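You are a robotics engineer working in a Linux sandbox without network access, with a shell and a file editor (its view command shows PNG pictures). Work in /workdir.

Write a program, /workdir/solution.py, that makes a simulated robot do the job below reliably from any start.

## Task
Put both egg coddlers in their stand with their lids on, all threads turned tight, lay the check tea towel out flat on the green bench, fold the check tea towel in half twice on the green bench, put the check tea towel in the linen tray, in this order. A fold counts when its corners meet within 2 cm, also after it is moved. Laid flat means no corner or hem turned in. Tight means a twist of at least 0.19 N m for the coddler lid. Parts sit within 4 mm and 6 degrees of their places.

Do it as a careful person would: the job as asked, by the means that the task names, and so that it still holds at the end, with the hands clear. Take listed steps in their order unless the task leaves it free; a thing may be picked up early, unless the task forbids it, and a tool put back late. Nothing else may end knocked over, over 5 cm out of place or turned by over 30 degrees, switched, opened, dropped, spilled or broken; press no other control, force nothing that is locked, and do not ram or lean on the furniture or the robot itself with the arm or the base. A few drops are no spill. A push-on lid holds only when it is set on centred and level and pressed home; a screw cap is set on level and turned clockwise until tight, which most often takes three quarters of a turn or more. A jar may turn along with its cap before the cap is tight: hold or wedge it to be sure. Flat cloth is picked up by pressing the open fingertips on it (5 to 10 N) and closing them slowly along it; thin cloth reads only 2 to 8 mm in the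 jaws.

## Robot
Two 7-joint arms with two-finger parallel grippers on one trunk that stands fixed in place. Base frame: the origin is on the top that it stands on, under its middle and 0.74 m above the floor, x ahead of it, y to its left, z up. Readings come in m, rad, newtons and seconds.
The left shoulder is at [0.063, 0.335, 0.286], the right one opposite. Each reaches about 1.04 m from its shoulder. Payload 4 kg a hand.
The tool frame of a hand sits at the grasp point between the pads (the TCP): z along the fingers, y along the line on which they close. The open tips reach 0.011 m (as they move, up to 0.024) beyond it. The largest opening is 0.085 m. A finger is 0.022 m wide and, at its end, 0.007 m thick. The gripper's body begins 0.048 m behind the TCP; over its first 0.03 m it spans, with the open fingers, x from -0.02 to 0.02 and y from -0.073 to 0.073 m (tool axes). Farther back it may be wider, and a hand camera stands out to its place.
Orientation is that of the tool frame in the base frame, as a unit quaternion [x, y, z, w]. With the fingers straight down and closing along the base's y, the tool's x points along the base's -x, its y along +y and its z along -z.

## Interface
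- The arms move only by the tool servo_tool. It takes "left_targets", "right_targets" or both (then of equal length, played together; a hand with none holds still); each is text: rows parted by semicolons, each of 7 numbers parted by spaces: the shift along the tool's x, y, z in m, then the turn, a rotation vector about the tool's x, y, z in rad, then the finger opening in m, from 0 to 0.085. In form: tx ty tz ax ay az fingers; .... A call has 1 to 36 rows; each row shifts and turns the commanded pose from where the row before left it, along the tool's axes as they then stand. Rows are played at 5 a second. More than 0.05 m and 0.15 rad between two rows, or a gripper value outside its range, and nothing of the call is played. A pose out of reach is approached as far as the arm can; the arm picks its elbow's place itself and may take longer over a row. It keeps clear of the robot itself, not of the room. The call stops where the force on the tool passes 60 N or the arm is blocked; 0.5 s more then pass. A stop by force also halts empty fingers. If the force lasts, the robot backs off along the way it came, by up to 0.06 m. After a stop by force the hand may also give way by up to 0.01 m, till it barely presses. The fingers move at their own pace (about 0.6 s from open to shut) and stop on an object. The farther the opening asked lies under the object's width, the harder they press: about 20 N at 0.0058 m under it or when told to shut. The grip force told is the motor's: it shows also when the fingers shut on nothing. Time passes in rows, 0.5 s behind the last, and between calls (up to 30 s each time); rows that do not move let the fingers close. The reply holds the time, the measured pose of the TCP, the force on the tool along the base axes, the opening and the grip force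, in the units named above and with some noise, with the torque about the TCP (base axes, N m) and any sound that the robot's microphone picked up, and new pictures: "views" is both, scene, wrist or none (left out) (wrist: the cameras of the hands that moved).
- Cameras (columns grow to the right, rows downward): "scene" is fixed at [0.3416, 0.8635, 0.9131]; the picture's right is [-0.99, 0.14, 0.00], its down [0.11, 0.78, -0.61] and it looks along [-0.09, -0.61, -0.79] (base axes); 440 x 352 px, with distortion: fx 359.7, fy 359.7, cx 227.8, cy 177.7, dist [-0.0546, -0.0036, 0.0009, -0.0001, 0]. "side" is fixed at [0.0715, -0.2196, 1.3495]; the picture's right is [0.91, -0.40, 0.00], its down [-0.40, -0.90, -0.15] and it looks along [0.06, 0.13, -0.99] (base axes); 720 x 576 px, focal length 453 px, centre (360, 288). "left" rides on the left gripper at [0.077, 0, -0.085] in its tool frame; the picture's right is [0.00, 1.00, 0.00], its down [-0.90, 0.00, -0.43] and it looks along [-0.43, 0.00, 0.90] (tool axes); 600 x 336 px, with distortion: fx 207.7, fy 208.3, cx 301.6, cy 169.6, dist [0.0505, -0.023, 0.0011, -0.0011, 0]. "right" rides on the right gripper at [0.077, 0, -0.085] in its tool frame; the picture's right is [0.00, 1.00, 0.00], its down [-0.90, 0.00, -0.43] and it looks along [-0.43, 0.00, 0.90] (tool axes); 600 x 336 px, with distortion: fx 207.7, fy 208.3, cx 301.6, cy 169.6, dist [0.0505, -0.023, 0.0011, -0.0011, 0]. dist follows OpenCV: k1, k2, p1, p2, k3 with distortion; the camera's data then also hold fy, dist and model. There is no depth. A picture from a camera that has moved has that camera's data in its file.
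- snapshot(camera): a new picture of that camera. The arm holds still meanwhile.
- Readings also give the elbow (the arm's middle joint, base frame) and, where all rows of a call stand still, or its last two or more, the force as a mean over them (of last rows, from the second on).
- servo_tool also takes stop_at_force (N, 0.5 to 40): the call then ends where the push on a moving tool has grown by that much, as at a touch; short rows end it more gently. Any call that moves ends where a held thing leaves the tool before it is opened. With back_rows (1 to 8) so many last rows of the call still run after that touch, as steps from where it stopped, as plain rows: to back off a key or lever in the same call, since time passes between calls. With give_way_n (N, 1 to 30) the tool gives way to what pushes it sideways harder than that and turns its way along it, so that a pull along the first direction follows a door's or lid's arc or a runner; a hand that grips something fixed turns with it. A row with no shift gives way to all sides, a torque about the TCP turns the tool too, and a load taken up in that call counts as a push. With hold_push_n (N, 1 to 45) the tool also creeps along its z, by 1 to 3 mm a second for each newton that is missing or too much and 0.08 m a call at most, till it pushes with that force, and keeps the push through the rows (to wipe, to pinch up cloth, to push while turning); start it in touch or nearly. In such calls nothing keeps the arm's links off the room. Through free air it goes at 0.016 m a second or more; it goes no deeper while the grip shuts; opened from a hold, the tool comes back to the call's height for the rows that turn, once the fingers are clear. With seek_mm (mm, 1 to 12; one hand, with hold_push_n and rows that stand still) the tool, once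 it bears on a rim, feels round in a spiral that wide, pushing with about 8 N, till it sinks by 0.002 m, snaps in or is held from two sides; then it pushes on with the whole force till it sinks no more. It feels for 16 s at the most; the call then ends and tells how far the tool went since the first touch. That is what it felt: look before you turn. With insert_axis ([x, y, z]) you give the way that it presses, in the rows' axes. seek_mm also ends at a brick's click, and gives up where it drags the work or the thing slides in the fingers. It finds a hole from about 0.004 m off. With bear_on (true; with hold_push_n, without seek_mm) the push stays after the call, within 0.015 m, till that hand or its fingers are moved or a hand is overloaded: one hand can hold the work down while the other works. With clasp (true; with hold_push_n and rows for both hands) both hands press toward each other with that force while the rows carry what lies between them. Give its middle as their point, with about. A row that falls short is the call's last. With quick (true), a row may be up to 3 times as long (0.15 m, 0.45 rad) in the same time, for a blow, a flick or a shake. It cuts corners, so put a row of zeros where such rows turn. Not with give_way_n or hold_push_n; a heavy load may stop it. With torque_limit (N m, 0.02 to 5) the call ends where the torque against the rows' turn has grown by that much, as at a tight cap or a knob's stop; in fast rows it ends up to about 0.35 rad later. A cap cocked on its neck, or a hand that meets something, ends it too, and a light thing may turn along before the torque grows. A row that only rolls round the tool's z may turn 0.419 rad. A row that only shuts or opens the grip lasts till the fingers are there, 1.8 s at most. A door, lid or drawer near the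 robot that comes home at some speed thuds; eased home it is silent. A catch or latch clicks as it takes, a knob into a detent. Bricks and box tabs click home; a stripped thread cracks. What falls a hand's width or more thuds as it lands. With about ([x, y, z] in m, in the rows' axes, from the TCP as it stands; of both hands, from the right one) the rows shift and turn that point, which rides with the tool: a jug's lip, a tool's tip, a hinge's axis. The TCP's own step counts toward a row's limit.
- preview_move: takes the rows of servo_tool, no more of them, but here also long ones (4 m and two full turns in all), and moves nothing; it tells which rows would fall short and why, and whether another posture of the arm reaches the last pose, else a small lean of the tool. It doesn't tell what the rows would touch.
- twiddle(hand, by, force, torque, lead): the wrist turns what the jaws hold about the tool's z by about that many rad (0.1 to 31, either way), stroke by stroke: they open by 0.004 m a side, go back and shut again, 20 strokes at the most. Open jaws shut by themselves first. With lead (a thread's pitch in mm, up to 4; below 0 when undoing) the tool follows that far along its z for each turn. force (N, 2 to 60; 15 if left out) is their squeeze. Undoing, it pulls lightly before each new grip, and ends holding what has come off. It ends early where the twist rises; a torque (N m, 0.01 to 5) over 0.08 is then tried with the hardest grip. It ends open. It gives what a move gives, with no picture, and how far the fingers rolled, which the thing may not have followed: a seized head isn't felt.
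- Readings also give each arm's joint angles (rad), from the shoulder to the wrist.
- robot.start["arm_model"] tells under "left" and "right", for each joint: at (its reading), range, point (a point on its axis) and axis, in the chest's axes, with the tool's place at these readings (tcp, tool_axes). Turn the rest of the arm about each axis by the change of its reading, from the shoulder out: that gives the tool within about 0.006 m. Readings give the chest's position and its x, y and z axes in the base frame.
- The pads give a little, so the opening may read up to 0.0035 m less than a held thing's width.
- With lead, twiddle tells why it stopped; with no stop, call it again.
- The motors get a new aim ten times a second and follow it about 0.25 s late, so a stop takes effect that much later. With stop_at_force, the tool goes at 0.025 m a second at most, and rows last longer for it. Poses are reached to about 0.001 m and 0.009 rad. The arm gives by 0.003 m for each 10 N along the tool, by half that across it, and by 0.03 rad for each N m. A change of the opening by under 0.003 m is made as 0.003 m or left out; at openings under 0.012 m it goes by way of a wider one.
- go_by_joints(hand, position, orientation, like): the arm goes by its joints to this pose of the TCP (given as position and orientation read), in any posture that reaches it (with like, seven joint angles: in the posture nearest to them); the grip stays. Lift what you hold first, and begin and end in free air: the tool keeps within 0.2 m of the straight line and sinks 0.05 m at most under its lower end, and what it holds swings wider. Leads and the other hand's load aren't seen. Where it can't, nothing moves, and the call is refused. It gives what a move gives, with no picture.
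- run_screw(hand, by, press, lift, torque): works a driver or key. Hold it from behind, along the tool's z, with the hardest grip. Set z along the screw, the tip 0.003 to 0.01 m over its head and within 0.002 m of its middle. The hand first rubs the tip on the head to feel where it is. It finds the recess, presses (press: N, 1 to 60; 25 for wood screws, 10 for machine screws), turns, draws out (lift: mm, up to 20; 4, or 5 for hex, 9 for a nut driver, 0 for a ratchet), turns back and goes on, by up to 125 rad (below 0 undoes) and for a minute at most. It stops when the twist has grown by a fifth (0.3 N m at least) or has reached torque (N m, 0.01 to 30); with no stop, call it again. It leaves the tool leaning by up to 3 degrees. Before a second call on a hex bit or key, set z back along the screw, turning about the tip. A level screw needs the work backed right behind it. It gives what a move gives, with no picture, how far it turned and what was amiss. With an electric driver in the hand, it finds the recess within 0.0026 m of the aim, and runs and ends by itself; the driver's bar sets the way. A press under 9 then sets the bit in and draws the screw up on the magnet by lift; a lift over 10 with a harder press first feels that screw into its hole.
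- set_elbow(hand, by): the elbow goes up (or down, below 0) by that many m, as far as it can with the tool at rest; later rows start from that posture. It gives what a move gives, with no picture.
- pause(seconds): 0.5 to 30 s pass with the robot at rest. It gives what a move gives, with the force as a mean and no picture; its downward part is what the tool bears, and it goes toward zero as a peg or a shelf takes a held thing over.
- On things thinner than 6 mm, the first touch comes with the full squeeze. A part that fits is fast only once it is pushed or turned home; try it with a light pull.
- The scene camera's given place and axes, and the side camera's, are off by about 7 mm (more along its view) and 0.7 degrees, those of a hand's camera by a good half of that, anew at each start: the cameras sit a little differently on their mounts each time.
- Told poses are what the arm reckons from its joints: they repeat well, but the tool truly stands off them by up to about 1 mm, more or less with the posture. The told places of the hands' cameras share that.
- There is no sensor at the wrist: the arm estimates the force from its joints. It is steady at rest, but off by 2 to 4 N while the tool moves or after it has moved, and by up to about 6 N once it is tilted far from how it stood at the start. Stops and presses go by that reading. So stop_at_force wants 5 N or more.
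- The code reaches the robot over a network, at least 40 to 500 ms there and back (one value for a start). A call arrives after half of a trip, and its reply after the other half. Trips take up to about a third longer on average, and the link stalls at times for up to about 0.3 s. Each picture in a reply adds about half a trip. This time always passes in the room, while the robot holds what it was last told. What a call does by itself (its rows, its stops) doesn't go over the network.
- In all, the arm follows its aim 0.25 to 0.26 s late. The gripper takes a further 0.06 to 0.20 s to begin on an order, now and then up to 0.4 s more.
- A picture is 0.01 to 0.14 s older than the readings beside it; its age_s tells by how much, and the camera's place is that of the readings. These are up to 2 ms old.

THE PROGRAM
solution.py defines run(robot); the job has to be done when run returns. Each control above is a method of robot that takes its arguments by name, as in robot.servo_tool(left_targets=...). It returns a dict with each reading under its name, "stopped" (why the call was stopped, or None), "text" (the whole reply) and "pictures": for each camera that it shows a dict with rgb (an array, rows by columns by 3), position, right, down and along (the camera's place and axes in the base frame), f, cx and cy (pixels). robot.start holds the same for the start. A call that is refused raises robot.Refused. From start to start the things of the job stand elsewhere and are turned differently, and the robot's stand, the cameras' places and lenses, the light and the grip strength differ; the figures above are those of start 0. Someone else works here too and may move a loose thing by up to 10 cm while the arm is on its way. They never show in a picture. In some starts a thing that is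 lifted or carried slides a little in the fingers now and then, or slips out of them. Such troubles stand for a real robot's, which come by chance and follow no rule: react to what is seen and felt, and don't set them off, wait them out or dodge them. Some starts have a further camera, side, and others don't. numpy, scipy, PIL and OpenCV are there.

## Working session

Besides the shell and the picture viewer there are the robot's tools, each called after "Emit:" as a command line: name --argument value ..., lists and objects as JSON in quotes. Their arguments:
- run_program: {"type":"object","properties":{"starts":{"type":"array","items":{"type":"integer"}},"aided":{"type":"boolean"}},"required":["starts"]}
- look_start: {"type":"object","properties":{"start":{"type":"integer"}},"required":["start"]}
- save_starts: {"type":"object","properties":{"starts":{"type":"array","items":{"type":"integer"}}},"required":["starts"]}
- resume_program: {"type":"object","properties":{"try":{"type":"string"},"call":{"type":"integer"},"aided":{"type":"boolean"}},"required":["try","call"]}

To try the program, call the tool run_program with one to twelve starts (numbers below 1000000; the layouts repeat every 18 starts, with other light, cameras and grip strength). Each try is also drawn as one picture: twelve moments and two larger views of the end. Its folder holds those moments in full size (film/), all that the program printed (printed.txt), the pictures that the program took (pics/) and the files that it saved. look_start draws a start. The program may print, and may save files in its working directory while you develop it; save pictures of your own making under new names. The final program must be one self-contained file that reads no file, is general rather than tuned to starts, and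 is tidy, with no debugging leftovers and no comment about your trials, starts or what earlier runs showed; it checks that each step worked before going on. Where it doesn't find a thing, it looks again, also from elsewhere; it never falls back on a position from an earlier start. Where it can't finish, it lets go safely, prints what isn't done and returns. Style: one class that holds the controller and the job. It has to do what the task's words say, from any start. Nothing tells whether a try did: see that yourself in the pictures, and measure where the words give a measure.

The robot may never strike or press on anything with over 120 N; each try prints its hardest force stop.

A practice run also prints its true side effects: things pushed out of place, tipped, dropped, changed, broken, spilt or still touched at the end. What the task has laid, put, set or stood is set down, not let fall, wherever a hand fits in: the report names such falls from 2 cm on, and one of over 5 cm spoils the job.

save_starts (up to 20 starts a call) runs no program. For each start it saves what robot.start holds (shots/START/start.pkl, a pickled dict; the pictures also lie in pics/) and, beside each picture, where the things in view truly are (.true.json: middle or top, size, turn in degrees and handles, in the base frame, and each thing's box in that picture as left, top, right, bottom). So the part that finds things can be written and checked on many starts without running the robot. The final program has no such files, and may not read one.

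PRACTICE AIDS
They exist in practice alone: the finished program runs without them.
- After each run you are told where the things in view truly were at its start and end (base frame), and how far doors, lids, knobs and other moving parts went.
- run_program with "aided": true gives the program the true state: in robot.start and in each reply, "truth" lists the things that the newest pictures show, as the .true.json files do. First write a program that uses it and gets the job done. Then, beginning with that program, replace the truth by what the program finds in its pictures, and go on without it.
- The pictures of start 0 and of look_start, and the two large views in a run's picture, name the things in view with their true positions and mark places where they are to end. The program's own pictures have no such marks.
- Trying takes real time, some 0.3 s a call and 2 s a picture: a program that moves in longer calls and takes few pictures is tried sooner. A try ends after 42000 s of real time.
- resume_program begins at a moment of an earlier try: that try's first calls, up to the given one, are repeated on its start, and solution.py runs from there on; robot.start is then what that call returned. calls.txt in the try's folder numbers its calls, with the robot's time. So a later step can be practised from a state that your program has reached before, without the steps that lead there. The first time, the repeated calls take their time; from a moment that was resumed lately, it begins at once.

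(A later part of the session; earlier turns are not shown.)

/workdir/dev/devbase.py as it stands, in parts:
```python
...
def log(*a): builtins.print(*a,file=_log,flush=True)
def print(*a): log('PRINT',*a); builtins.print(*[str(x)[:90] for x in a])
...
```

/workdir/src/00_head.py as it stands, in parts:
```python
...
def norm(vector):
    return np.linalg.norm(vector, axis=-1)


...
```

```bash
cd /workdir && sed -n 51,110p runs/030_start37/log.txt | grep -v stopped | cut -c1-250 | head -50; for n in 28 31 45 34; do echo == $n; grep -B7 -A3 "Trying again" runs/030_start$n/log.txt | grep -v "stopped: stopped in row . (left hand): the force" | cut -c1-230 | head -14; done
```

```text
[180] 323s turned [0.4115 0.1256 0.0877 3.0695 0.0038 0.0061] gap 0.0235 24.9 F [-6.9, -2.2, 42.4] Mz 0.26 jar [0.399, 0.126, 0.029] 0 lid [0.4, 0.126, 0.066] tilt 0 rel 49
[189] 335s centred [ 0.4097  0.1282  0.0952 -0.076   0.0018  0.0041] gap 0.0235 24.6 F [0.8, 0.2, 0.4] Mz 0.17 jar [0.399, 0.129, 0.029] 1 lid [0.399, 0.129, 0.067] tilt 1 rel 48
  [194] locate pic 27 coddler [-0.2 -0.4] (0.58)
  [199] locate pic 28 stand [-0.2  0.3] (0.69)
[202] 356s rim 0.0080 [ 0.2828  0.2403  0.111  -2.6158 -0.0019  0.0005] gap 0.0235 24.6 F [0.4, 0.1, 2.0] Mz 0.24 jar [0.292, 0.245, 0.049] 1 lid [0.292, 0.245, 0.087] tilt 1 rel 48
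[203] 358s set down 0.0078 [ 0.2829  0.2401  0.1108 -2.6158 -0.0044 -0.0009] gap 0.0235 24.8 F [-0.6, -0.4, 7.5] Mz 0.27 jar [0.292, 0.245, 0.049] 1 lid [0.292, 0.245, 0.087] tilt 1 rel 49
[205] 360s rim 0.0076 [ 0.2803  0.2402  0.1106 -2.6157  0.0014 -0.0025] gap 0.0235 24.4 F [-0.1, 0.4, 1.7] Mz 0.24 jar [0.289, 0.245, 0.049] 0 lid [0.289, 0.245, 0.087] tilt 0 rel 49
[206] 361s set down 0.0075 [ 0.2803  0.24    0.1105 -2.6158 -0.0005 -0.0019] gap 0.0235 24.2 F [-1.3, 0.2, 7.6] Mz 0.24 jar [0.289, 0.245, 0.049] 0 lid [0.289, 0.245, 0.087] tilt 0 rel 49
[208] 363s rim 0.0076 [ 0.2852  0.2425  0.1106 -2.6216  0.0049  0.0028] gap 0.0235 25.2 F [0.1, -1.2, 3.8] Mz 0.14 jar [0.293, 0.247, 0.049] 0 lid [0.294, 0.247, 0.087] tilt 0 rel 48
[209] 365s set down 0.0075 [ 0.2856  0.2426  0.1105 -2.6215  0.001   0.0039] gap 0.0235 24.2 F [0.2, -1.2, 7.2] Mz 0.08 jar [0.294, 0.247, 0.049] 1 lid [0.294, 0.247, 0.087] tilt 1 rel 48
[211] 367s rim 0.0076 [ 0.2843  0.2386  0.1106 -2.6133 -0.001  -0.0039] gap 0.0235 25.7 F [0.5, 0.1, 1.8] Mz 0.23 jar [0.293, 0.244, 0.049] 0 lid [0.293, 0.244, 0.087] tilt 0 rel 49
[212] 369s set down 0.0075 [ 0.2842  0.2387  0.1105 -2.6177  0.0019 -0.0005] gap 0.0235 24.5 F [-1.8, 0.4, 6.3] Mz 0.34 jar [0.293, 0.244, 0.049] 0 lid [0.293, 0.244, 0.087] tilt 0 rel 49
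[214] 371s rim 0.0075 [ 0.2812  0.2433  0.1105 -2.6177  0.0039 -0.001 ] gap 0.0235 25.0 F [-0.5, -0.1, 1.6] Mz 0.24 jar [0.29, 0.248, 0.049] 0 lid [0.29, 0.248, 0.087] tilt 0 rel 49
[215] 372s set down 0.0074 [ 0.2811  0.2431  0.1104 -2.6177 -0.0005 -0.0019] gap 0.0235 24.8 F [-1.9, -0.3, 7.7] Mz 0.24 jar [0.29, 0.248, 0.049] 0 lid [0.29, 0.248, 0.087] tilt 0 rel 49
[217] 375s set down -0.0002 [ 0.2786  0.2387  0.1028 -2.6177  0.0039 -0.001 ] gap 0.0235 24.8 F [-0.6, 0.2, 2.5] Mz 0.16 jar [0.286, 0.243, 0.041] 1 lid [0.287, 0.244, 0.079] tilt 1 rel 49
  [221] locate pic 29 jar [-1.1  0.7] (0.56)
[228] 392s set down -0.0002 [ 0.1623  0.0359  0.0521 -1.0449 -0.2997  0.0058] gap 0.0527 24.7 F [-0.2, -0.1, 2.2] Mz 0.23 jar [0.161, 0.038, 0.029] 0 lid [0.286, 0.243, 0.079] tilt 0 rel 85
  [232] locate pic 30 lid [-1.4  0.1] (0.67)
[235] 402s gap off [ 0.2276  0.3782  0.0438  0.2637 -0.3038 -0.0002] gap 0.0 20.2 F [-0.4, 0.1, 1.2] Mz 0.17 jar [0.286, 0.243, 0.041] 0 lid [0.188, 0.44, 0.018] tilt 0 rel 253
[236] 403s gap off [ 0.2276  0.3782  0.0438  0.2637 -0.3038 -0.0002] gap 0.0 20.6 F [-0.4, 0.1, 1.2] Mz 0.17 jar [0.286, 0.243, 0.041] 0 lid [0.188, 0.44, 0.018] tilt 0 rel 253
[237] 404s gap off [ 0.2276  0.3782  0.0438  0.2637 -0.3038 -0.0002] gap 0.0 20.6 F [-0.4, 0.1, 1.2] Mz 0.18 jar [0.286, 0.243, 0.041] 0 lid [0.188, 0.44, 0.018] tilt 0 rel 253
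PRINT Trying again: the grip on the lid failed.
[248] survey {'back': np.float64(-0.1549999999999998), 'front': np.float64(0.5250000000000002), 'right': np.float64(-0.6399999999999999), 'left': np.float64(0.5400000000000011)} stand [-1.2 -0.7] (0.66) coddler [-3.  -1.9] (0.46) tray [0.1 0.2] (0.57
  [250] locate pic 36 lid [-1.1 -0.1] (0.71)
  [255] locate pic 37 jar [-0.2  0.4] (0.47)
[258] 440s set down 0.0001 [ 0.1589  0.0356  0.0962 -2.0892 -0.2911  0.0021] gap 0.0241 24.4 F [0.6, 0.6, 1.3] Mz 0.17 jar [0.16, 0.039, 0.029] 0 lid [0.16, 0.039, 0.07] tilt 0 rel 93
  [262] locate pic 38 coddler [-0.4 -1. ] (0.56)
[271] 466s turned [ 0.1609  0.0381  0.0891  2.3468 -0.0048 -0.0042] gap 0.0235 24.8 F [-0.8, 3.2, 20.3] Mz 0.03 jar [0.161, 0.038, 0.029] 0 lid [0.161, 0.038, 0.068] tilt 0 rel 40
[282] 490s turned [ 0.163   0.033   0.0878  2.3557 -0.0115  0.0017] gap 0.0235 25.1 F [-0.5, 2.3, 43.4] Mz 0.42 jar [0.165, 0.031, 0.029] 0 lid [0.165, 0.031, 0.067] tilt 0 rel 273
[293] 507s turned [ 0.1645  0.034   0.0878  2.3601 -0.0234 -0.001 ] gap 0.0235 25.1 F [0.0, 3.1, 41.1] Mz 0.5 jar [0.17, 0.028, 0.029] 0 lid [0.17, 0.028, 0.067] tilt 0 rel 273
[302] 519s centred [ 0.1626  0.0364  0.0947 -0.7948  0.0015 -0.0037] gap 0.0235 24.4 F [-0.5, -0.9, 0.1] Mz 0.04 jar [0.168, 0.03, 0.029] 0 lid [0.168, 0.03, 0.067] tilt 0 rel 273
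  [306] locate pic 39 coddler [ 0.  -0.2] (0.52)
  [311] locate pic 40 stand [0.8 0.8] (0.72)
[314] 536s rim 0.0054 [ 0.2932  0.1711  0.1085 -2.881   0.0127  0.0044] gap 0.0235 24.6 F [-0.6, 0.3, -0.3] Mz 0.05 jar [0.288, 0.166, 0.048] 5 lid [0.288, 0.169, 0.086] tilt 5 rel 273
[315] 537s set down 0.0049 [ 0.294   0.1707  0.108  -2.8807  0.0062  0.0012] gap 0.0235 24.6 F [2.6, 1.7, 6.0] Mz 0.0 jar [0.288, 0.165, 0.048] 6 lid [0.289, 0.169, 0.085] tilt 6 rel 273
[317] 539s rim 0.0065 [ 0.2882  0.1701  0.1096 -2.881   0.0102  0.0007] gap 0.0235 24.9 F [0.2, 0.0, 1.1] Mz 0.06 jar [0.281, 0.165, 0.049] 6 lid [0.283, 0.168, 0.087] tilt 6 rel 273
[318] 541s set down 0.0058 [ 0.2897  0.1695  0.1089 -2.881   0.0102  0.0007] gap 0.0235 25.3 F [0.4, 0.4, 7.3] Mz 0.04 jar [0.282, 0.165, 0.049] 6 lid [0.285, 0.168, 0.086] tilt 6 rel 273
[320] 543s rim 0.0050 [ 0.2941  0.1725  0.1081 -2.8809  0.0114 -0.0055] gap 0.0235 24.7 F [0.8, 0.6, 1.1] Mz 0.12 jar [0.286, 0.168, 0.048] 7 lid [0.289, 0.171, 0.085] tilt 7 rel 273
[321] 545s set down 0.0040 [ 0.2955  0.172   0.1071 -2.881   0.0079 -0.001 ] gap 0.0235 24.8 F [2.2, 1.5, 6.7] Mz 0.07 jar [0.287, 0.167, 0.047] 7 lid [0.29, 0.17, 0.084] tilt 7 rel 273
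[323] 547s rim 0.0054 [ 0.2919  0.168   0.1085 -2.881   0.0097 -0.0033] gap 0.0235 25.1 F [0.0, 0.3, 1.5] Mz 0.17 jar [0.283, 0.163, 0.048] 7 lid [0.287, 0.166, 0.086] tilt 7 rel 273
[324] 548s set down 0.0052 [ 0.2924  0.1682  0.1083 -2.8787  0.0097 -0.0033] gap 0.0235 25.2 F [-0.2, 1.3, 6.9] Mz 0.18 jar [0.283, 0.163, 0.048] 7 lid [0.287, 0.167, 0.085] tilt 7 rel 273
[326] 551s rim 0.0059 [ 0.2912  0.1734  0.109  -2.8787  0.006  -0.0008] gap 0.0235 25.1 F [0.5, 0.3, 1.4] Mz 0.13 jar [0.282, 0.169, 0.049] 8 lid [0.286, 0.172, 0.086] tilt 8 rel 273
[327] 552s set down 0.0052 [ 0.2922  0.1728  0.1083 -2.8787  0.006  -0.0008] gap 0.0235 24.9 F [1.3, 0.0, 6.1] Mz 0.12 jar [0.282, 0.168, 0.048] 8 lid [0.287, 0.171, 0.086] tilt 8 rel 273
[329] 554s rim 0.0063 [ 0.2863  0.1704  0.1094 -2.8807  0.0107  0.0047] gap 0.0235 24.8 F [-0.5, -0.3, 1.0] Mz 0.05 jar [0.276, 0.166, 0.05] 8 lid [0.281, 0.169, 0.087] tilt 8 rel 273
[330] 556s set down 0.0055 [ 0.2866  0.1688  0.1086 -2.881   0.0087  0.0049] gap 0.0235 24.9 F [1.3, 0.3, 7.2] Mz 0.05 jar [0.277, 0.165, 0.049] 8 lid [0.281, 0.167, 0.086] tilt 8 rel 273
== 28
[120] 220s set down 0.0067 [ 0.1698  0.1316  0.1097 -2.885   0.0065  0.0032] gap 0.0237 20.6 F [-0.6, 3.2, 7.0] Mz 0.12 jar [0.16, 0.129, 0.049] 2 lid [0.161, 0.129, 0.087] tilt 2 rel 245
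[122] 223s set down -0.0013 [ 0.1805  0.1343  0.1017 -2.8768  0.0042  0.0015] gap 0.0237 20.7 F [-0.4, -0.7, 1.1] Mz -0.11 jar [0.172, 0.132, 0.041] 1 lid [0.172, 0.132, 0.079] tilt 1 rel 244
  [126] locate pic 21 jar [-0.3  0. ] (0.58)
[129] 236s gap off [ 0.2338  0.3367  0.0525 -0.0024 -0.2991 -0.0024] gap 0.0 16.8 F [-0.8, 0.8, -0.6] Mz 0.12 jar [0.171, 0.39, 0.029] 0 lid [0.349, 0.192, 0.018] tilt 0 rel 345
[130] 237s gap off [ 0.2339  0.3367  0.0525 -0.0024 -0.2991 -0.0024] gap 0.0 16.6 F [-0.8, 0.8, -0.6] Mz 0.13 jar [0.171, 0.39, 0.029] 0 lid [0.349, 0.192, 0.018] tilt 0 rel 345
[131] 238s gap off [ 0.2339  0.3367  0.0525 -0.0024 -0.2991 -0.0024] gap 0.0 17.0 F [-0.8, 0.8, -0.6] Mz 0.12 jar [0.171, 0.39, 0.029] 0 lid [0.349, 0.192, 0.018] tilt 0 rel 345
PRINT Trying again: the grip on the jar failed.
[142] survey {'back': np.float64(-0.10299999999999976), 'front': np.float64(0.5770000000000003), 'right': np.float64(-0.6359999999999999), 'left': np.float64(0.5400000000000011)} stand [ 1.8 -0.3] (0.67) coddler [ 3.5 -0.1] (0.42)
  [144] locate pic 27 jar [-0.9 -0.6] (0.63)
--
[341] 739s laid [ 0.342  0.137  0.032 -1.576  0.006  0.   ] 0.0023 F[-0. -0. -1.] [ 0.341 -0.139  0.032  1.572 -0.001 -0.001] 0.0023 F[-1.  3.  1.]
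[346] 747s VIEW pics 54 [[537,-162,6],[537,155,5],[536,157,1],[535,-161,1]] open 0.52 top 0.01
   sides [0.0048 0.0024 0.0016 0.0003] stray 0.0058
  ACT fold2
== 31
  [107] locate pic 21 stand [-1.   0.3] (0.68)
[110] 210s set down 0.0000 [0.3493 0.2245 0.103  2.3531 0.0037 0.0015] gap 0.0236 43.0 F [-1.9, -0.4, 0.8] Mz -0.06 jar [0.35, 0.223, 0.041] 1 lid [0.351, 0.223, 0.079] tilt 1 rel 289
  [114] locate pic 22 jar [-0.1 -0.5] (0.62)
[117] 222s gap off [ 0.2064  0.4077  0.0515  0.5197 -0.2997 -0.0014] gap 0.0 32.2 F [-1.5, 0.0, -0.3] Mz -0.08 jar [0.252, 0.423, 0.029] 0 lid [0.176, 0.218, 0.018] tilt 0 rel 181
[118] 223s gap off [ 0.2064  0.4077  0.0515  0.5194 -0.3002 -0.0034] gap 0.0 31.9 F [-1.5, 0.1, -0.4] Mz -0.08 jar [0.252, 0.423, 0.029] 0 lid [0.176, 0.218, 0.018] tilt 0 rel 181
[119] 224s gap off [ 0.2064  0.4077  0.0515  0.5194 -0.3002 -0.0034] gap 0.0 32.4 F [-1.5, 0.0, -0.4] Mz -0.07 jar [0.252, 0.423, 0.029] 0 lid [0.176, 0.218, 0.018] tilt 0 rel 181
PRINT Trying again: the grip on the jar failed.
   unwind left
[132] survey {'back': np.float64(-0.10299999999999976), 'front': np.float64(0.5770000000000003), 'right': np.float64(-0.5879999999999999), 'left': np.float64(0.5880000000000012)} stand [-1.   0.3] (0.66) coddler [-0.3  2. ] (0.50)
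  [134] locate pic 28 jar [-0.5  0.2] (0.55)
== 45
  [107] locate pic 21 stand [-0.2  0.5] (0.64)
[110] 198s set down -0.0008 [0.4328 0.3285 0.1022 1.3042 0.0021 0.006 ] gap 0.0236 43.9 F [-1.4, 1.2, 1.0] Mz 0.13 jar [0.432, 0.326, 0.041] 0 lid [0.432, 0.325, 0.079] tilt 0 rel 204
  [114] locate pic 22 jar [ -8.8 -13.6] (0.26)
[117] 208s gap off [0.2143 0.2916 0.0525 2.8826 0.3482 0.0028] gap 0.0 34.7 F [-1.0, 0.3, -0.4] Mz -0.14 jar [0.265, 0.375, 0.029] 0 lid [0.433, 0.326, 0.079] tilt 0 rel 187
[118] 209s gap off [0.2143 0.2916 0.0525 2.8826 0.3482 0.0028] gap 0.0 34.3 F [-1.1, 0.3, -0.4] Mz -0.13 jar [0.265, 0.375, 0.029] 0 lid [0.433, 0.326, 0.079] tilt 0 rel 187
[119] 210s gap off [0.2143 0.2916 0.0525 2.8826 0.3482 0.0028] gap 0.0 34.8 F [-1.0, 0.3, -0.4] Mz -0.15 jar [0.265, 0.375, 0.029] 0 lid [0.433, 0.326, 0.079] tilt 0 rel 187
PRINT Trying again: the grip on the jar failed.
   unwind left
[134] survey {'back': np.float64(-0.10699999999999976), 'front': np.float64(0.5730000000000003), 'right': np.float64(-0.5879999999999999), 'left': np.float64(0.5880000000000012)} stand [0.8 1.5] (0.63) coddler [0.7 2.7] (0.34) tra
  [136] locate pic 28 jar [-1.6 -0.2] (0.64)
== 34
   unwind right
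   unwind left
calibrated 5 [  0.894   -2.8204   6.2386 -10.1707  -5.7915  -0.2163]
   unwind left
calibrated 5 [ 0.9025  2.4119 -1.5069  0.3208 -2.8562  8.7802]
PRINT Trying again: the left hand did not arrive: out of reach.
[37] survey {'back': np.float64(-0.20299999999999985), 'front': np.float64(0.4770000000000002), 'right': np.float64(-0.3879999999999997), 'left': np.float64(0.7960000000000014)} tray [ 2.1 -0.6] (0.70) stand [-3.3  5.8] (0.68) jar
  [39] locate pic 17 lid [0.2 1.6] (0.71)
  [44] locate pic 18 jar [ 1.8 -0.6] (0.41)
--
[123] 224s set down 0.0158 [ 0.0675  0.6108  0.1188  2.8787 -0.0062  0.0012] gap 0.0228 33.9 F [-1.2, 0.1, 6.5] Mz 0.01 jar [0.073, 0.609, 0.049] 3 lid [0.071, 0.609, 0.086] tilt 3 rel 295
[125] 227s rim 0.0097 [ 0.0541  0.6137  0.1127  2.8787 -0.0062  0.0012] gap 0.0228 33.6 F [-0.6, 0.2, 1.9] Mz 0.13 jar [0.062, 0.611, 0.043] 6 lid [0.058, 0.612, 0.08] tilt 6 rel 295
[126] 228s set down 0.0095 [ 0.0537  0.6144  0.1125  2.8787 -0.0065  0.0032] gap 0.0228 33.8 F [0.3, -0.8, 8.1] Mz -0.04 jar [0.062, 0.612, 0.043] 6 lid [0.058, 0.613, 0.08] tilt 6 rel 295
[128] 230s rim 0.0158 [0.0709 0.6103 0.1188 2.883  0.002  0.0003] gap 0.0228 34.1 F [-0.5, 0.0, -1.7] Mz -0.03 jar [0.077, 0.608, 0.049] 4 lid [0.075, 0.609, 0.087] tilt 4 rel 295
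```

```bash
cd /workdir && for d in runs/030_start*; do echo -n "${d#runs/030_}: "; grep -o "locate pic [0-9]* coddler.*" $d/log.txt | sed 's/locate pic //; s/coddler //' | tr -s ' ' | tr '\n' ';'; echo; done; python3 - <<'E'
import re,glob,numpy as np
for d in sorted(glob.glob('/workdir/runs/030_start*')):
    o=[]
    for l in open(d+'/log.txt'):
        m=re.match(r'\[\d+\] \d+s (turned|centred|set down \S+) \[(.*?)\].*jar \[(.*?)\] (\d+) lid .* rel (\d+)',l)
        if m:
            p=np.array(m[2].split(),float); j=np.array(m[3].split(','),float)
            if m[1][0]=='s':
                if j[2]>.035: o.append('s%d'%(1000*float(m[1].split()[2])))
            else: o.append('%s%d(%.1f,%s)'%(m[1][0],1000*np.linalg.norm(p[:2]-j[:2]),1000*p[2],m[5]) if m[1][0]=='t' else 'C%d'%(1000*np.linalg.norm(p[:2]-j[:2])))
    print(d[-2:],*o[:44])
E
```

```text
start18: 18 [-0.7 -1.8] (0.63);19 [-0.9 -1.7] (0.66);23 [-0.2 -2.5] (0.64);24 [-1.1 -1.5] (0.66);
start21: 18 [-0.3 -0.3] (0.51);19 [0.1 0.1] (0.55);24 [ 0. -0.8] (0.49);25 [-0.1 0.4] (0.47);
start23: 18 [-0.5 -1.2] (0.63);19 [-0.5 -0.3] (0.67);24 [-0.5 -1.1] (0.61);25 [-0.2 -0.6] (0.66);
start24: 19 [-0.6 -1.8] (0.56);20 [ 0.2 -1. ] (0.60);25 [-1. -1.8] (0.54);26 [-0.8 -1.2] (0.65);
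start28: 18 [-2. -0.1] (0.48);19 [-0.2 -0.2] (0.50);30 [-0.5 -0.4] (0.53);31 [-0.6 0. ] (0.51);
start31: 19 [-0.6 -0.2] (0.56);20 [0.3 0.7] (0.51);31 [-0.3 0. ] (0.49);32 [ 0.3 -0.3] (0.51);
start32: 17 [ 0.2 -1.7] (0.47);18 [-0.1 0.4] (0.50);23 [ 0.1 -0.5] (0.40);24 [-0.7 0. ] (0.46);
start34: 19 [-0.2 2.1] (0.50);20 [-0.2 2.8] (0.61);27 [0.5 1.9] (0.57);28 [-0. 2.] (0.59);33 [-0.5 1.4] (0.54);34 [-0.5 1.7] (0.58);
start35: 16 [ 0.3 -0.6] (0.57);17 [ 0.5 -0.5] (0.59);22 [ 0.4 -0.4] (0.59);23 [0.8 0.2] (0.61);
start37: 18 [-1.1 -0.8] (0.50);19 [-0.7 -0.1] (0.53);26 [-0.7 0.4] (0.54);27 [-0.2 -0.4] (0.58);38 [-0.4 -1. ] (0.56);39 [ 0. -0.2] (0.52);
start45: 19 [-1.4 0.1] (0.50);20 [-0.6 -0.3] (0.57);31 [ 0.2 -3.2] (0.46);32 [-0.7 -0.4] (0.56);
start51: 18 [0.5 0.6] (0.50);19 [ 0.2 -0.3] (0.56);20 [0.9 0.3] (0.58);25 [ 0.2 -0.4] (0.56);26 [ 0.4 -0.2] (0.56);
18 t0(91.5,71) t0(88.6,305) t2(88.6,304) C2 s0 t0(93.1,280) t0(88.5,154) t2(88.3,154) C0 s0
21 t1(92.1,318) t1(88.1,219) t0(87.6,219) t3(88.0,220) C3 s0 t0(91.7,181) t0(88.2,79) t2(87.8,79) C1 s0
23 t0(89.5,257) t0(87.9,154) t4(88.0,154) C3 s0 t0(89.3,153) t2(87.8,27) t5(87.7,27) C4 s-1
24 t0(92.8,73) t0(88.1,317) t1(88.0,317) C1 s0 t0(93.2,327) t0(87.9,200) t1(88.1,200) C1 s0
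28 t0(89.3,8) t2(87.8,245) t11(87.7,245) C9 s7 s7 s7 s6 s6 s6 s-1 t2(89.4,212) t3(87.8,105) t7(87.8,105) C4 s0
31 t0(91.4,53) t0(88.2,288) t3(88.1,288) C1 s0 t1(91.5,70) t1(88.0,317) t3(88.1,317) C1 s0
32 t1(89.2,116) t4(87.8,353) t1(87.8,354) C2 s0 t0(89.4,345) t1(87.6,222) t7(87.6,222) C7 s6 s6 s6 s6 s6 s6 s4 s6 s-1
34 t1(92.9,38) t1(88.1,295) t1(88.3,295) C1 s8 s9 s9 s9 s8 s8 s15 s9 s15 t3(90.4,295) t4(88.0,295) t5(88.1,295) C3 s0 t2(91.9,5) t4(87.9,257) t2(88.2,260) C1 s0
35 t0(93.1,136) t1(88.1,7) t2(88.3,8) C1 s0 t1(91.5,175) t1(88.1,60) t2(88.0,60) C1 s0
37 t1(89.4,150) t1(87.7,48) t8(87.6,49) C7 s8 s8 s7 s7 s7 s7 s5 s8 s4 t0(87.9,48) t5(88.0,49) t14(87.5,48) t12(87.7,49) C10 s7 s7 s7 s7 s7 s0 t0(89.1,40) t2(87.8,273) t8(87.8,273) C8 s4 s5 s4 s5 s5 s5 s2
45 t3(93.5,263) t4(88.0,204) t2(87.9,204) C1 s0 t0(91.7,321) t3(87.7,241) t2(87.9,240) C2 s0
51 t0(92.7,171) t1(87.9,49) t2(87.9,49) C2 s0 t0(92.4,341) t1(88.0,214) t1(87.9,213) C1 s0
```

```bash
cd /workdir && grep -v "stopped: stopped in row . (left hand): the force" runs/030_start34/log.txt | sed -n '5,22p;34,48p' | cut -c1-330; grep -h "locate pic .* stand" runs/030_start*/log.txt | sed 's/.*stand//' | tr -s ' ' | tr '\n' ';'
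```

```text
calibrated 5 [ 0.9025  2.4119 -1.5069  0.3208 -2.8562  8.7802]
PRINT Trying again: the left hand did not arrive: out of reach.
[37] survey {'back': np.float64(-0.20299999999999985), 'front': np.float64(0.4770000000000002), 'right': np.float64(-0.3879999999999997), 'left': np.float64(0.7960000000000014)} tray [ 2.1 -0.6] (0.70) stand [-3.3  5.8] (0.68) jar [2.3 3.5] (0.55) jar [0.4 4. ] (0.50) lid [0.4 6.5] (0.59) lid [1.8 6.5] (0.56)
  [39] locate pic 17 lid [0.2 1.6] (0.71)
  [44] locate pic 18 jar [ 1.8 -0.6] (0.41)
[47] 93s set down 0.0000 [ 0.41    0.569   0.094  -1.0472 -0.0052 -0.003 ] gap 0.0236 34.2 F [-2.1, 1.0, 0.1] Mz -0.16 jar [0.408, 0.569, 0.029] 0 lid [0.409, 0.569, 0.07] tilt 0 rel 115
  [52] locate pic 19 coddler [-0.2  2.1] (0.50)
[61] 125s turned [ 0.4145  0.5723  0.0929 -2.0988 -0.0131  0.0052] gap 0.0236 33.9 F [2.7, 2.7, 18.9] Mz 0.1 jar [0.414, 0.571, 0.03] 2 lid [0.413, 0.57, 0.069] tilt 2 rel 38
[72] 150s turned [ 0.416   0.5705  0.0881 -2.0827 -0.0124  0.0026] gap 0.0236 33.8 F [-4.6, -2.7, 41.4] Mz 0.59 jar [0.415, 0.569, 0.029] 0 lid [0.415, 0.569, 0.067] tilt 0 rel 295
[83] 169s turned [ 0.4186  0.5724  0.0883 -2.0872 -0.0179  0.0011] gap 0.0236 33.5 F [-3.8, -1.3, 41.3] Mz 0.41 jar [0.419, 0.574, 0.029] 0 lid [0.419, 0.574, 0.067] tilt 0 rel 295
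[92] 181s centred [0.4159 0.5707 0.0953 1.0428 0.0003 0.0045] gap 0.0236 33.9 F [0.0, 0.0, -0.4] Mz 0.03 jar [0.417, 0.571, 0.029] 0 lid [0.417, 0.572, 0.067] tilt 0 rel 295
  [96] locate pic 20 coddler [-0.2  2.8] (0.61)
  [101] locate pic 21 stand [-0.3  0.8] (0.67)
[104] 200s rim 0.0140 [ 0.0622  0.6128  0.117   2.881  -0.0037 -0.0025] gap 0.0228 33.4 F [-0.4, 0.9, -1.4] Mz 0.04 jar [0.067, 0.613, 0.047] 3 lid [0.066, 0.612, 0.084] tilt 3 rel 295
[105] 202s set down 0.0089 [ 0.0623  0.6136  0.1119  2.881  -0.002  -0.0003] gap 0.0228 33.6 F [-1.0, 0.8, 9.2] Mz -0.06 jar [0.067, 0.614, 0.042] 3 lid [0.066, 0.613, 0.079] tilt 3 rel 295
[107] 204s rim 0.0091 [ 0.0594  0.6131  0.1121  2.881  -0.004  -0.0005] gap 0.0228 33.4 F [-0.4, -0.4, 0.3] Mz 0.1 jar [0.064, 0.613, 0.042] 3 lid [0.063, 0.612, 0.08] tilt 3 rel 295
[108] 206s set down 0.0090 [ 0.0594  0.6132  0.112   2.881  -0.004  -0.0005] gap 0.0228 34.0 F [0.2, -0.7, 5.4] Mz 0.1 jar [0.064, 0.613, 0.042] 3 lid [0.063, 0.612, 0.08] tilt 3 rel 295
[110] 208s rim 0.0090 [ 0.0656  0.6116  0.112   2.8728 -0.0037 -0.0025] gap 0.0228 34.4 F [-0.8, 0.8, 0.6] Mz 0.07 jar [0.07, 0.612, 0.042] 3 lid [0.069, 0.61, 0.08] tilt 3 rel 296
[128] 230s rim 0.0158 [0.0709 0.6103 0.1188 2.883  0.002  0.0003] gap 0.0228 34.1 F [-0.5, 0.0, -1.7] Mz -0.03 jar [0.077, 0.608, 0.049] 4 lid [0.075, 0.609, 0.087] tilt 4 rel 295
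[129] 232s set down 0.0156 [ 0.0707  0.6107  0.1186  2.883   0.0045 -0.0034] gap 0.0228 34.2 F [-1.3, -0.3, 8.1] Mz 0.06 jar [0.077, 0.608, 0.049] 4 lid [0.074, 0.609, 0.086] tilt 4 rel 295
PRINT Trying again: the coddler does not go into its place.
[143] survey {'back': np.float64(-0.20299999999999985), 'front': np.float64(0.4770000000000002), 'right': np.float64(-0.3879999999999997), 'left': np.float64(0.7960000000000014)} tray [ 2.2 -0. ] (0.64) stand [-4.2  5.9] (0.68) coddler [2.1 4.8] (0.49) jar [1.2 4.2] (0.49) lid [0.2 6.6] (0.62)
  [145] locate pic 27 coddler [0.5 1.9] (0.57)
[154] 285s turned [ 0.419   0.5754  0.0904 -2.0961 -0.0039  0.0092] gap 0.024 33.0 F [-0.3, 1.3, 17.8] Mz 0.29 jar [0.417, 0.572, 0.029] 0 lid [0.417, 0.572, 0.067] tilt 0 rel 295
[165] 310s turned [ 0.4229  0.5748  0.088  -2.0871 -0.0086  0.005 ] gap 0.0236 34.1 F [-0.5, -1.4, 44.8] Mz 0.31 jar [0.42, 0.571, 0.029] 0 lid [0.42, 0.571, 0.066] tilt 0 rel 295
[176] 329s turned [ 0.4252  0.5772  0.0881 -2.0871 -0.0213  0.0031] gap 0.0236 33.5 F [-2.3, -1.7, 42.8] Mz 0.4 jar [0.428, 0.582, 0.029] 0 lid [0.428, 0.582, 0.066] tilt 0 rel 295
[185] 342s centred [ 0.4211  0.5762  0.0948  1.0428 -0.0072 -0.0005] gap 0.0236 34.0 F [0.4, -0.5, 0.5] Mz -0.17 jar [0.423, 0.579, 0.029] 0 lid [0.423, 0.579, 0.067] tilt 0 rel 295
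  [189] locate pic 28 coddler [-0.  2.] (0.59)
  [194] locate pic 29 stand [-1.   0.6] (0.67)
[197] 361s rim 0.0056 [ 0.0636  0.613   0.1086  2.8748  0.0045 -0.0034] gap 0.0236 33.7 F [-0.5, 0.3, -2.0] Mz -0.23 jar [0.061, 0.612, 0.047] 2 lid [0.06, 0.613, 0.085] tilt 2 rel 295
[198] 363s set down -0.0000 [ 0.0639  0.6124  0.103   2.8748  0.0087 -0.0049] gap 0.0236 33.4 F [-0.3, -0.8, 8.0] Mz 0.07 jar [0.061, 0.612, 0.041] 1 lid [0.06, 0.613, 0.079] tilt 1 rel 295
  [203] locate pic 30 jar [0.8 0.7] (0.41)
[210] 387s set down -0.0001 [ 0.3229  0.4828  0.0523 -2.3606  0.3478  0.0003] gap 0.0532 33.5 F [0.0, -1.2, 2.0] Mz 0.24 jar [0.319, 0.479, 0.029] 0 lid [0.262, 0.625, 0.018] tilt 0 rel 80
 [-0.1 -0.8] (0.53); [-1.1 -0.2] (0.65); [-1.1 -0.1] (0.50); [-0.6 -0.5] (0.67); [-0.1 0.8] (0.62); [0.5 0.9] (0.73); [ 0.2 -1.2] (0.63); [1.2 0.8] (0.55); [-0.2 -0.3] (0.65); [-1. -0.1] (0.59); [-1. 0.3] (0.68); [-1.3 -0.1] (0.66); [ 0.3 -1.5] (0.52); [-0. 0.2] (0.52); [-0.3 0.8] (0.67); [-1. 0.6] (0.67); [-1.3 3.5] (0.71); [1.7 1.3] (0.73); [-0.1 -1. ] (0.67); [-0.1 0.6] (0.67); [-0.2 0.3] (0.69); [0.8 0.8] (0.72); [-0.2 0.5] (0.64); [-0.2 0.2] (0.59); [ 0.7 -0.1] (0.65); [ 0.3 -1.3] (0.39);
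```

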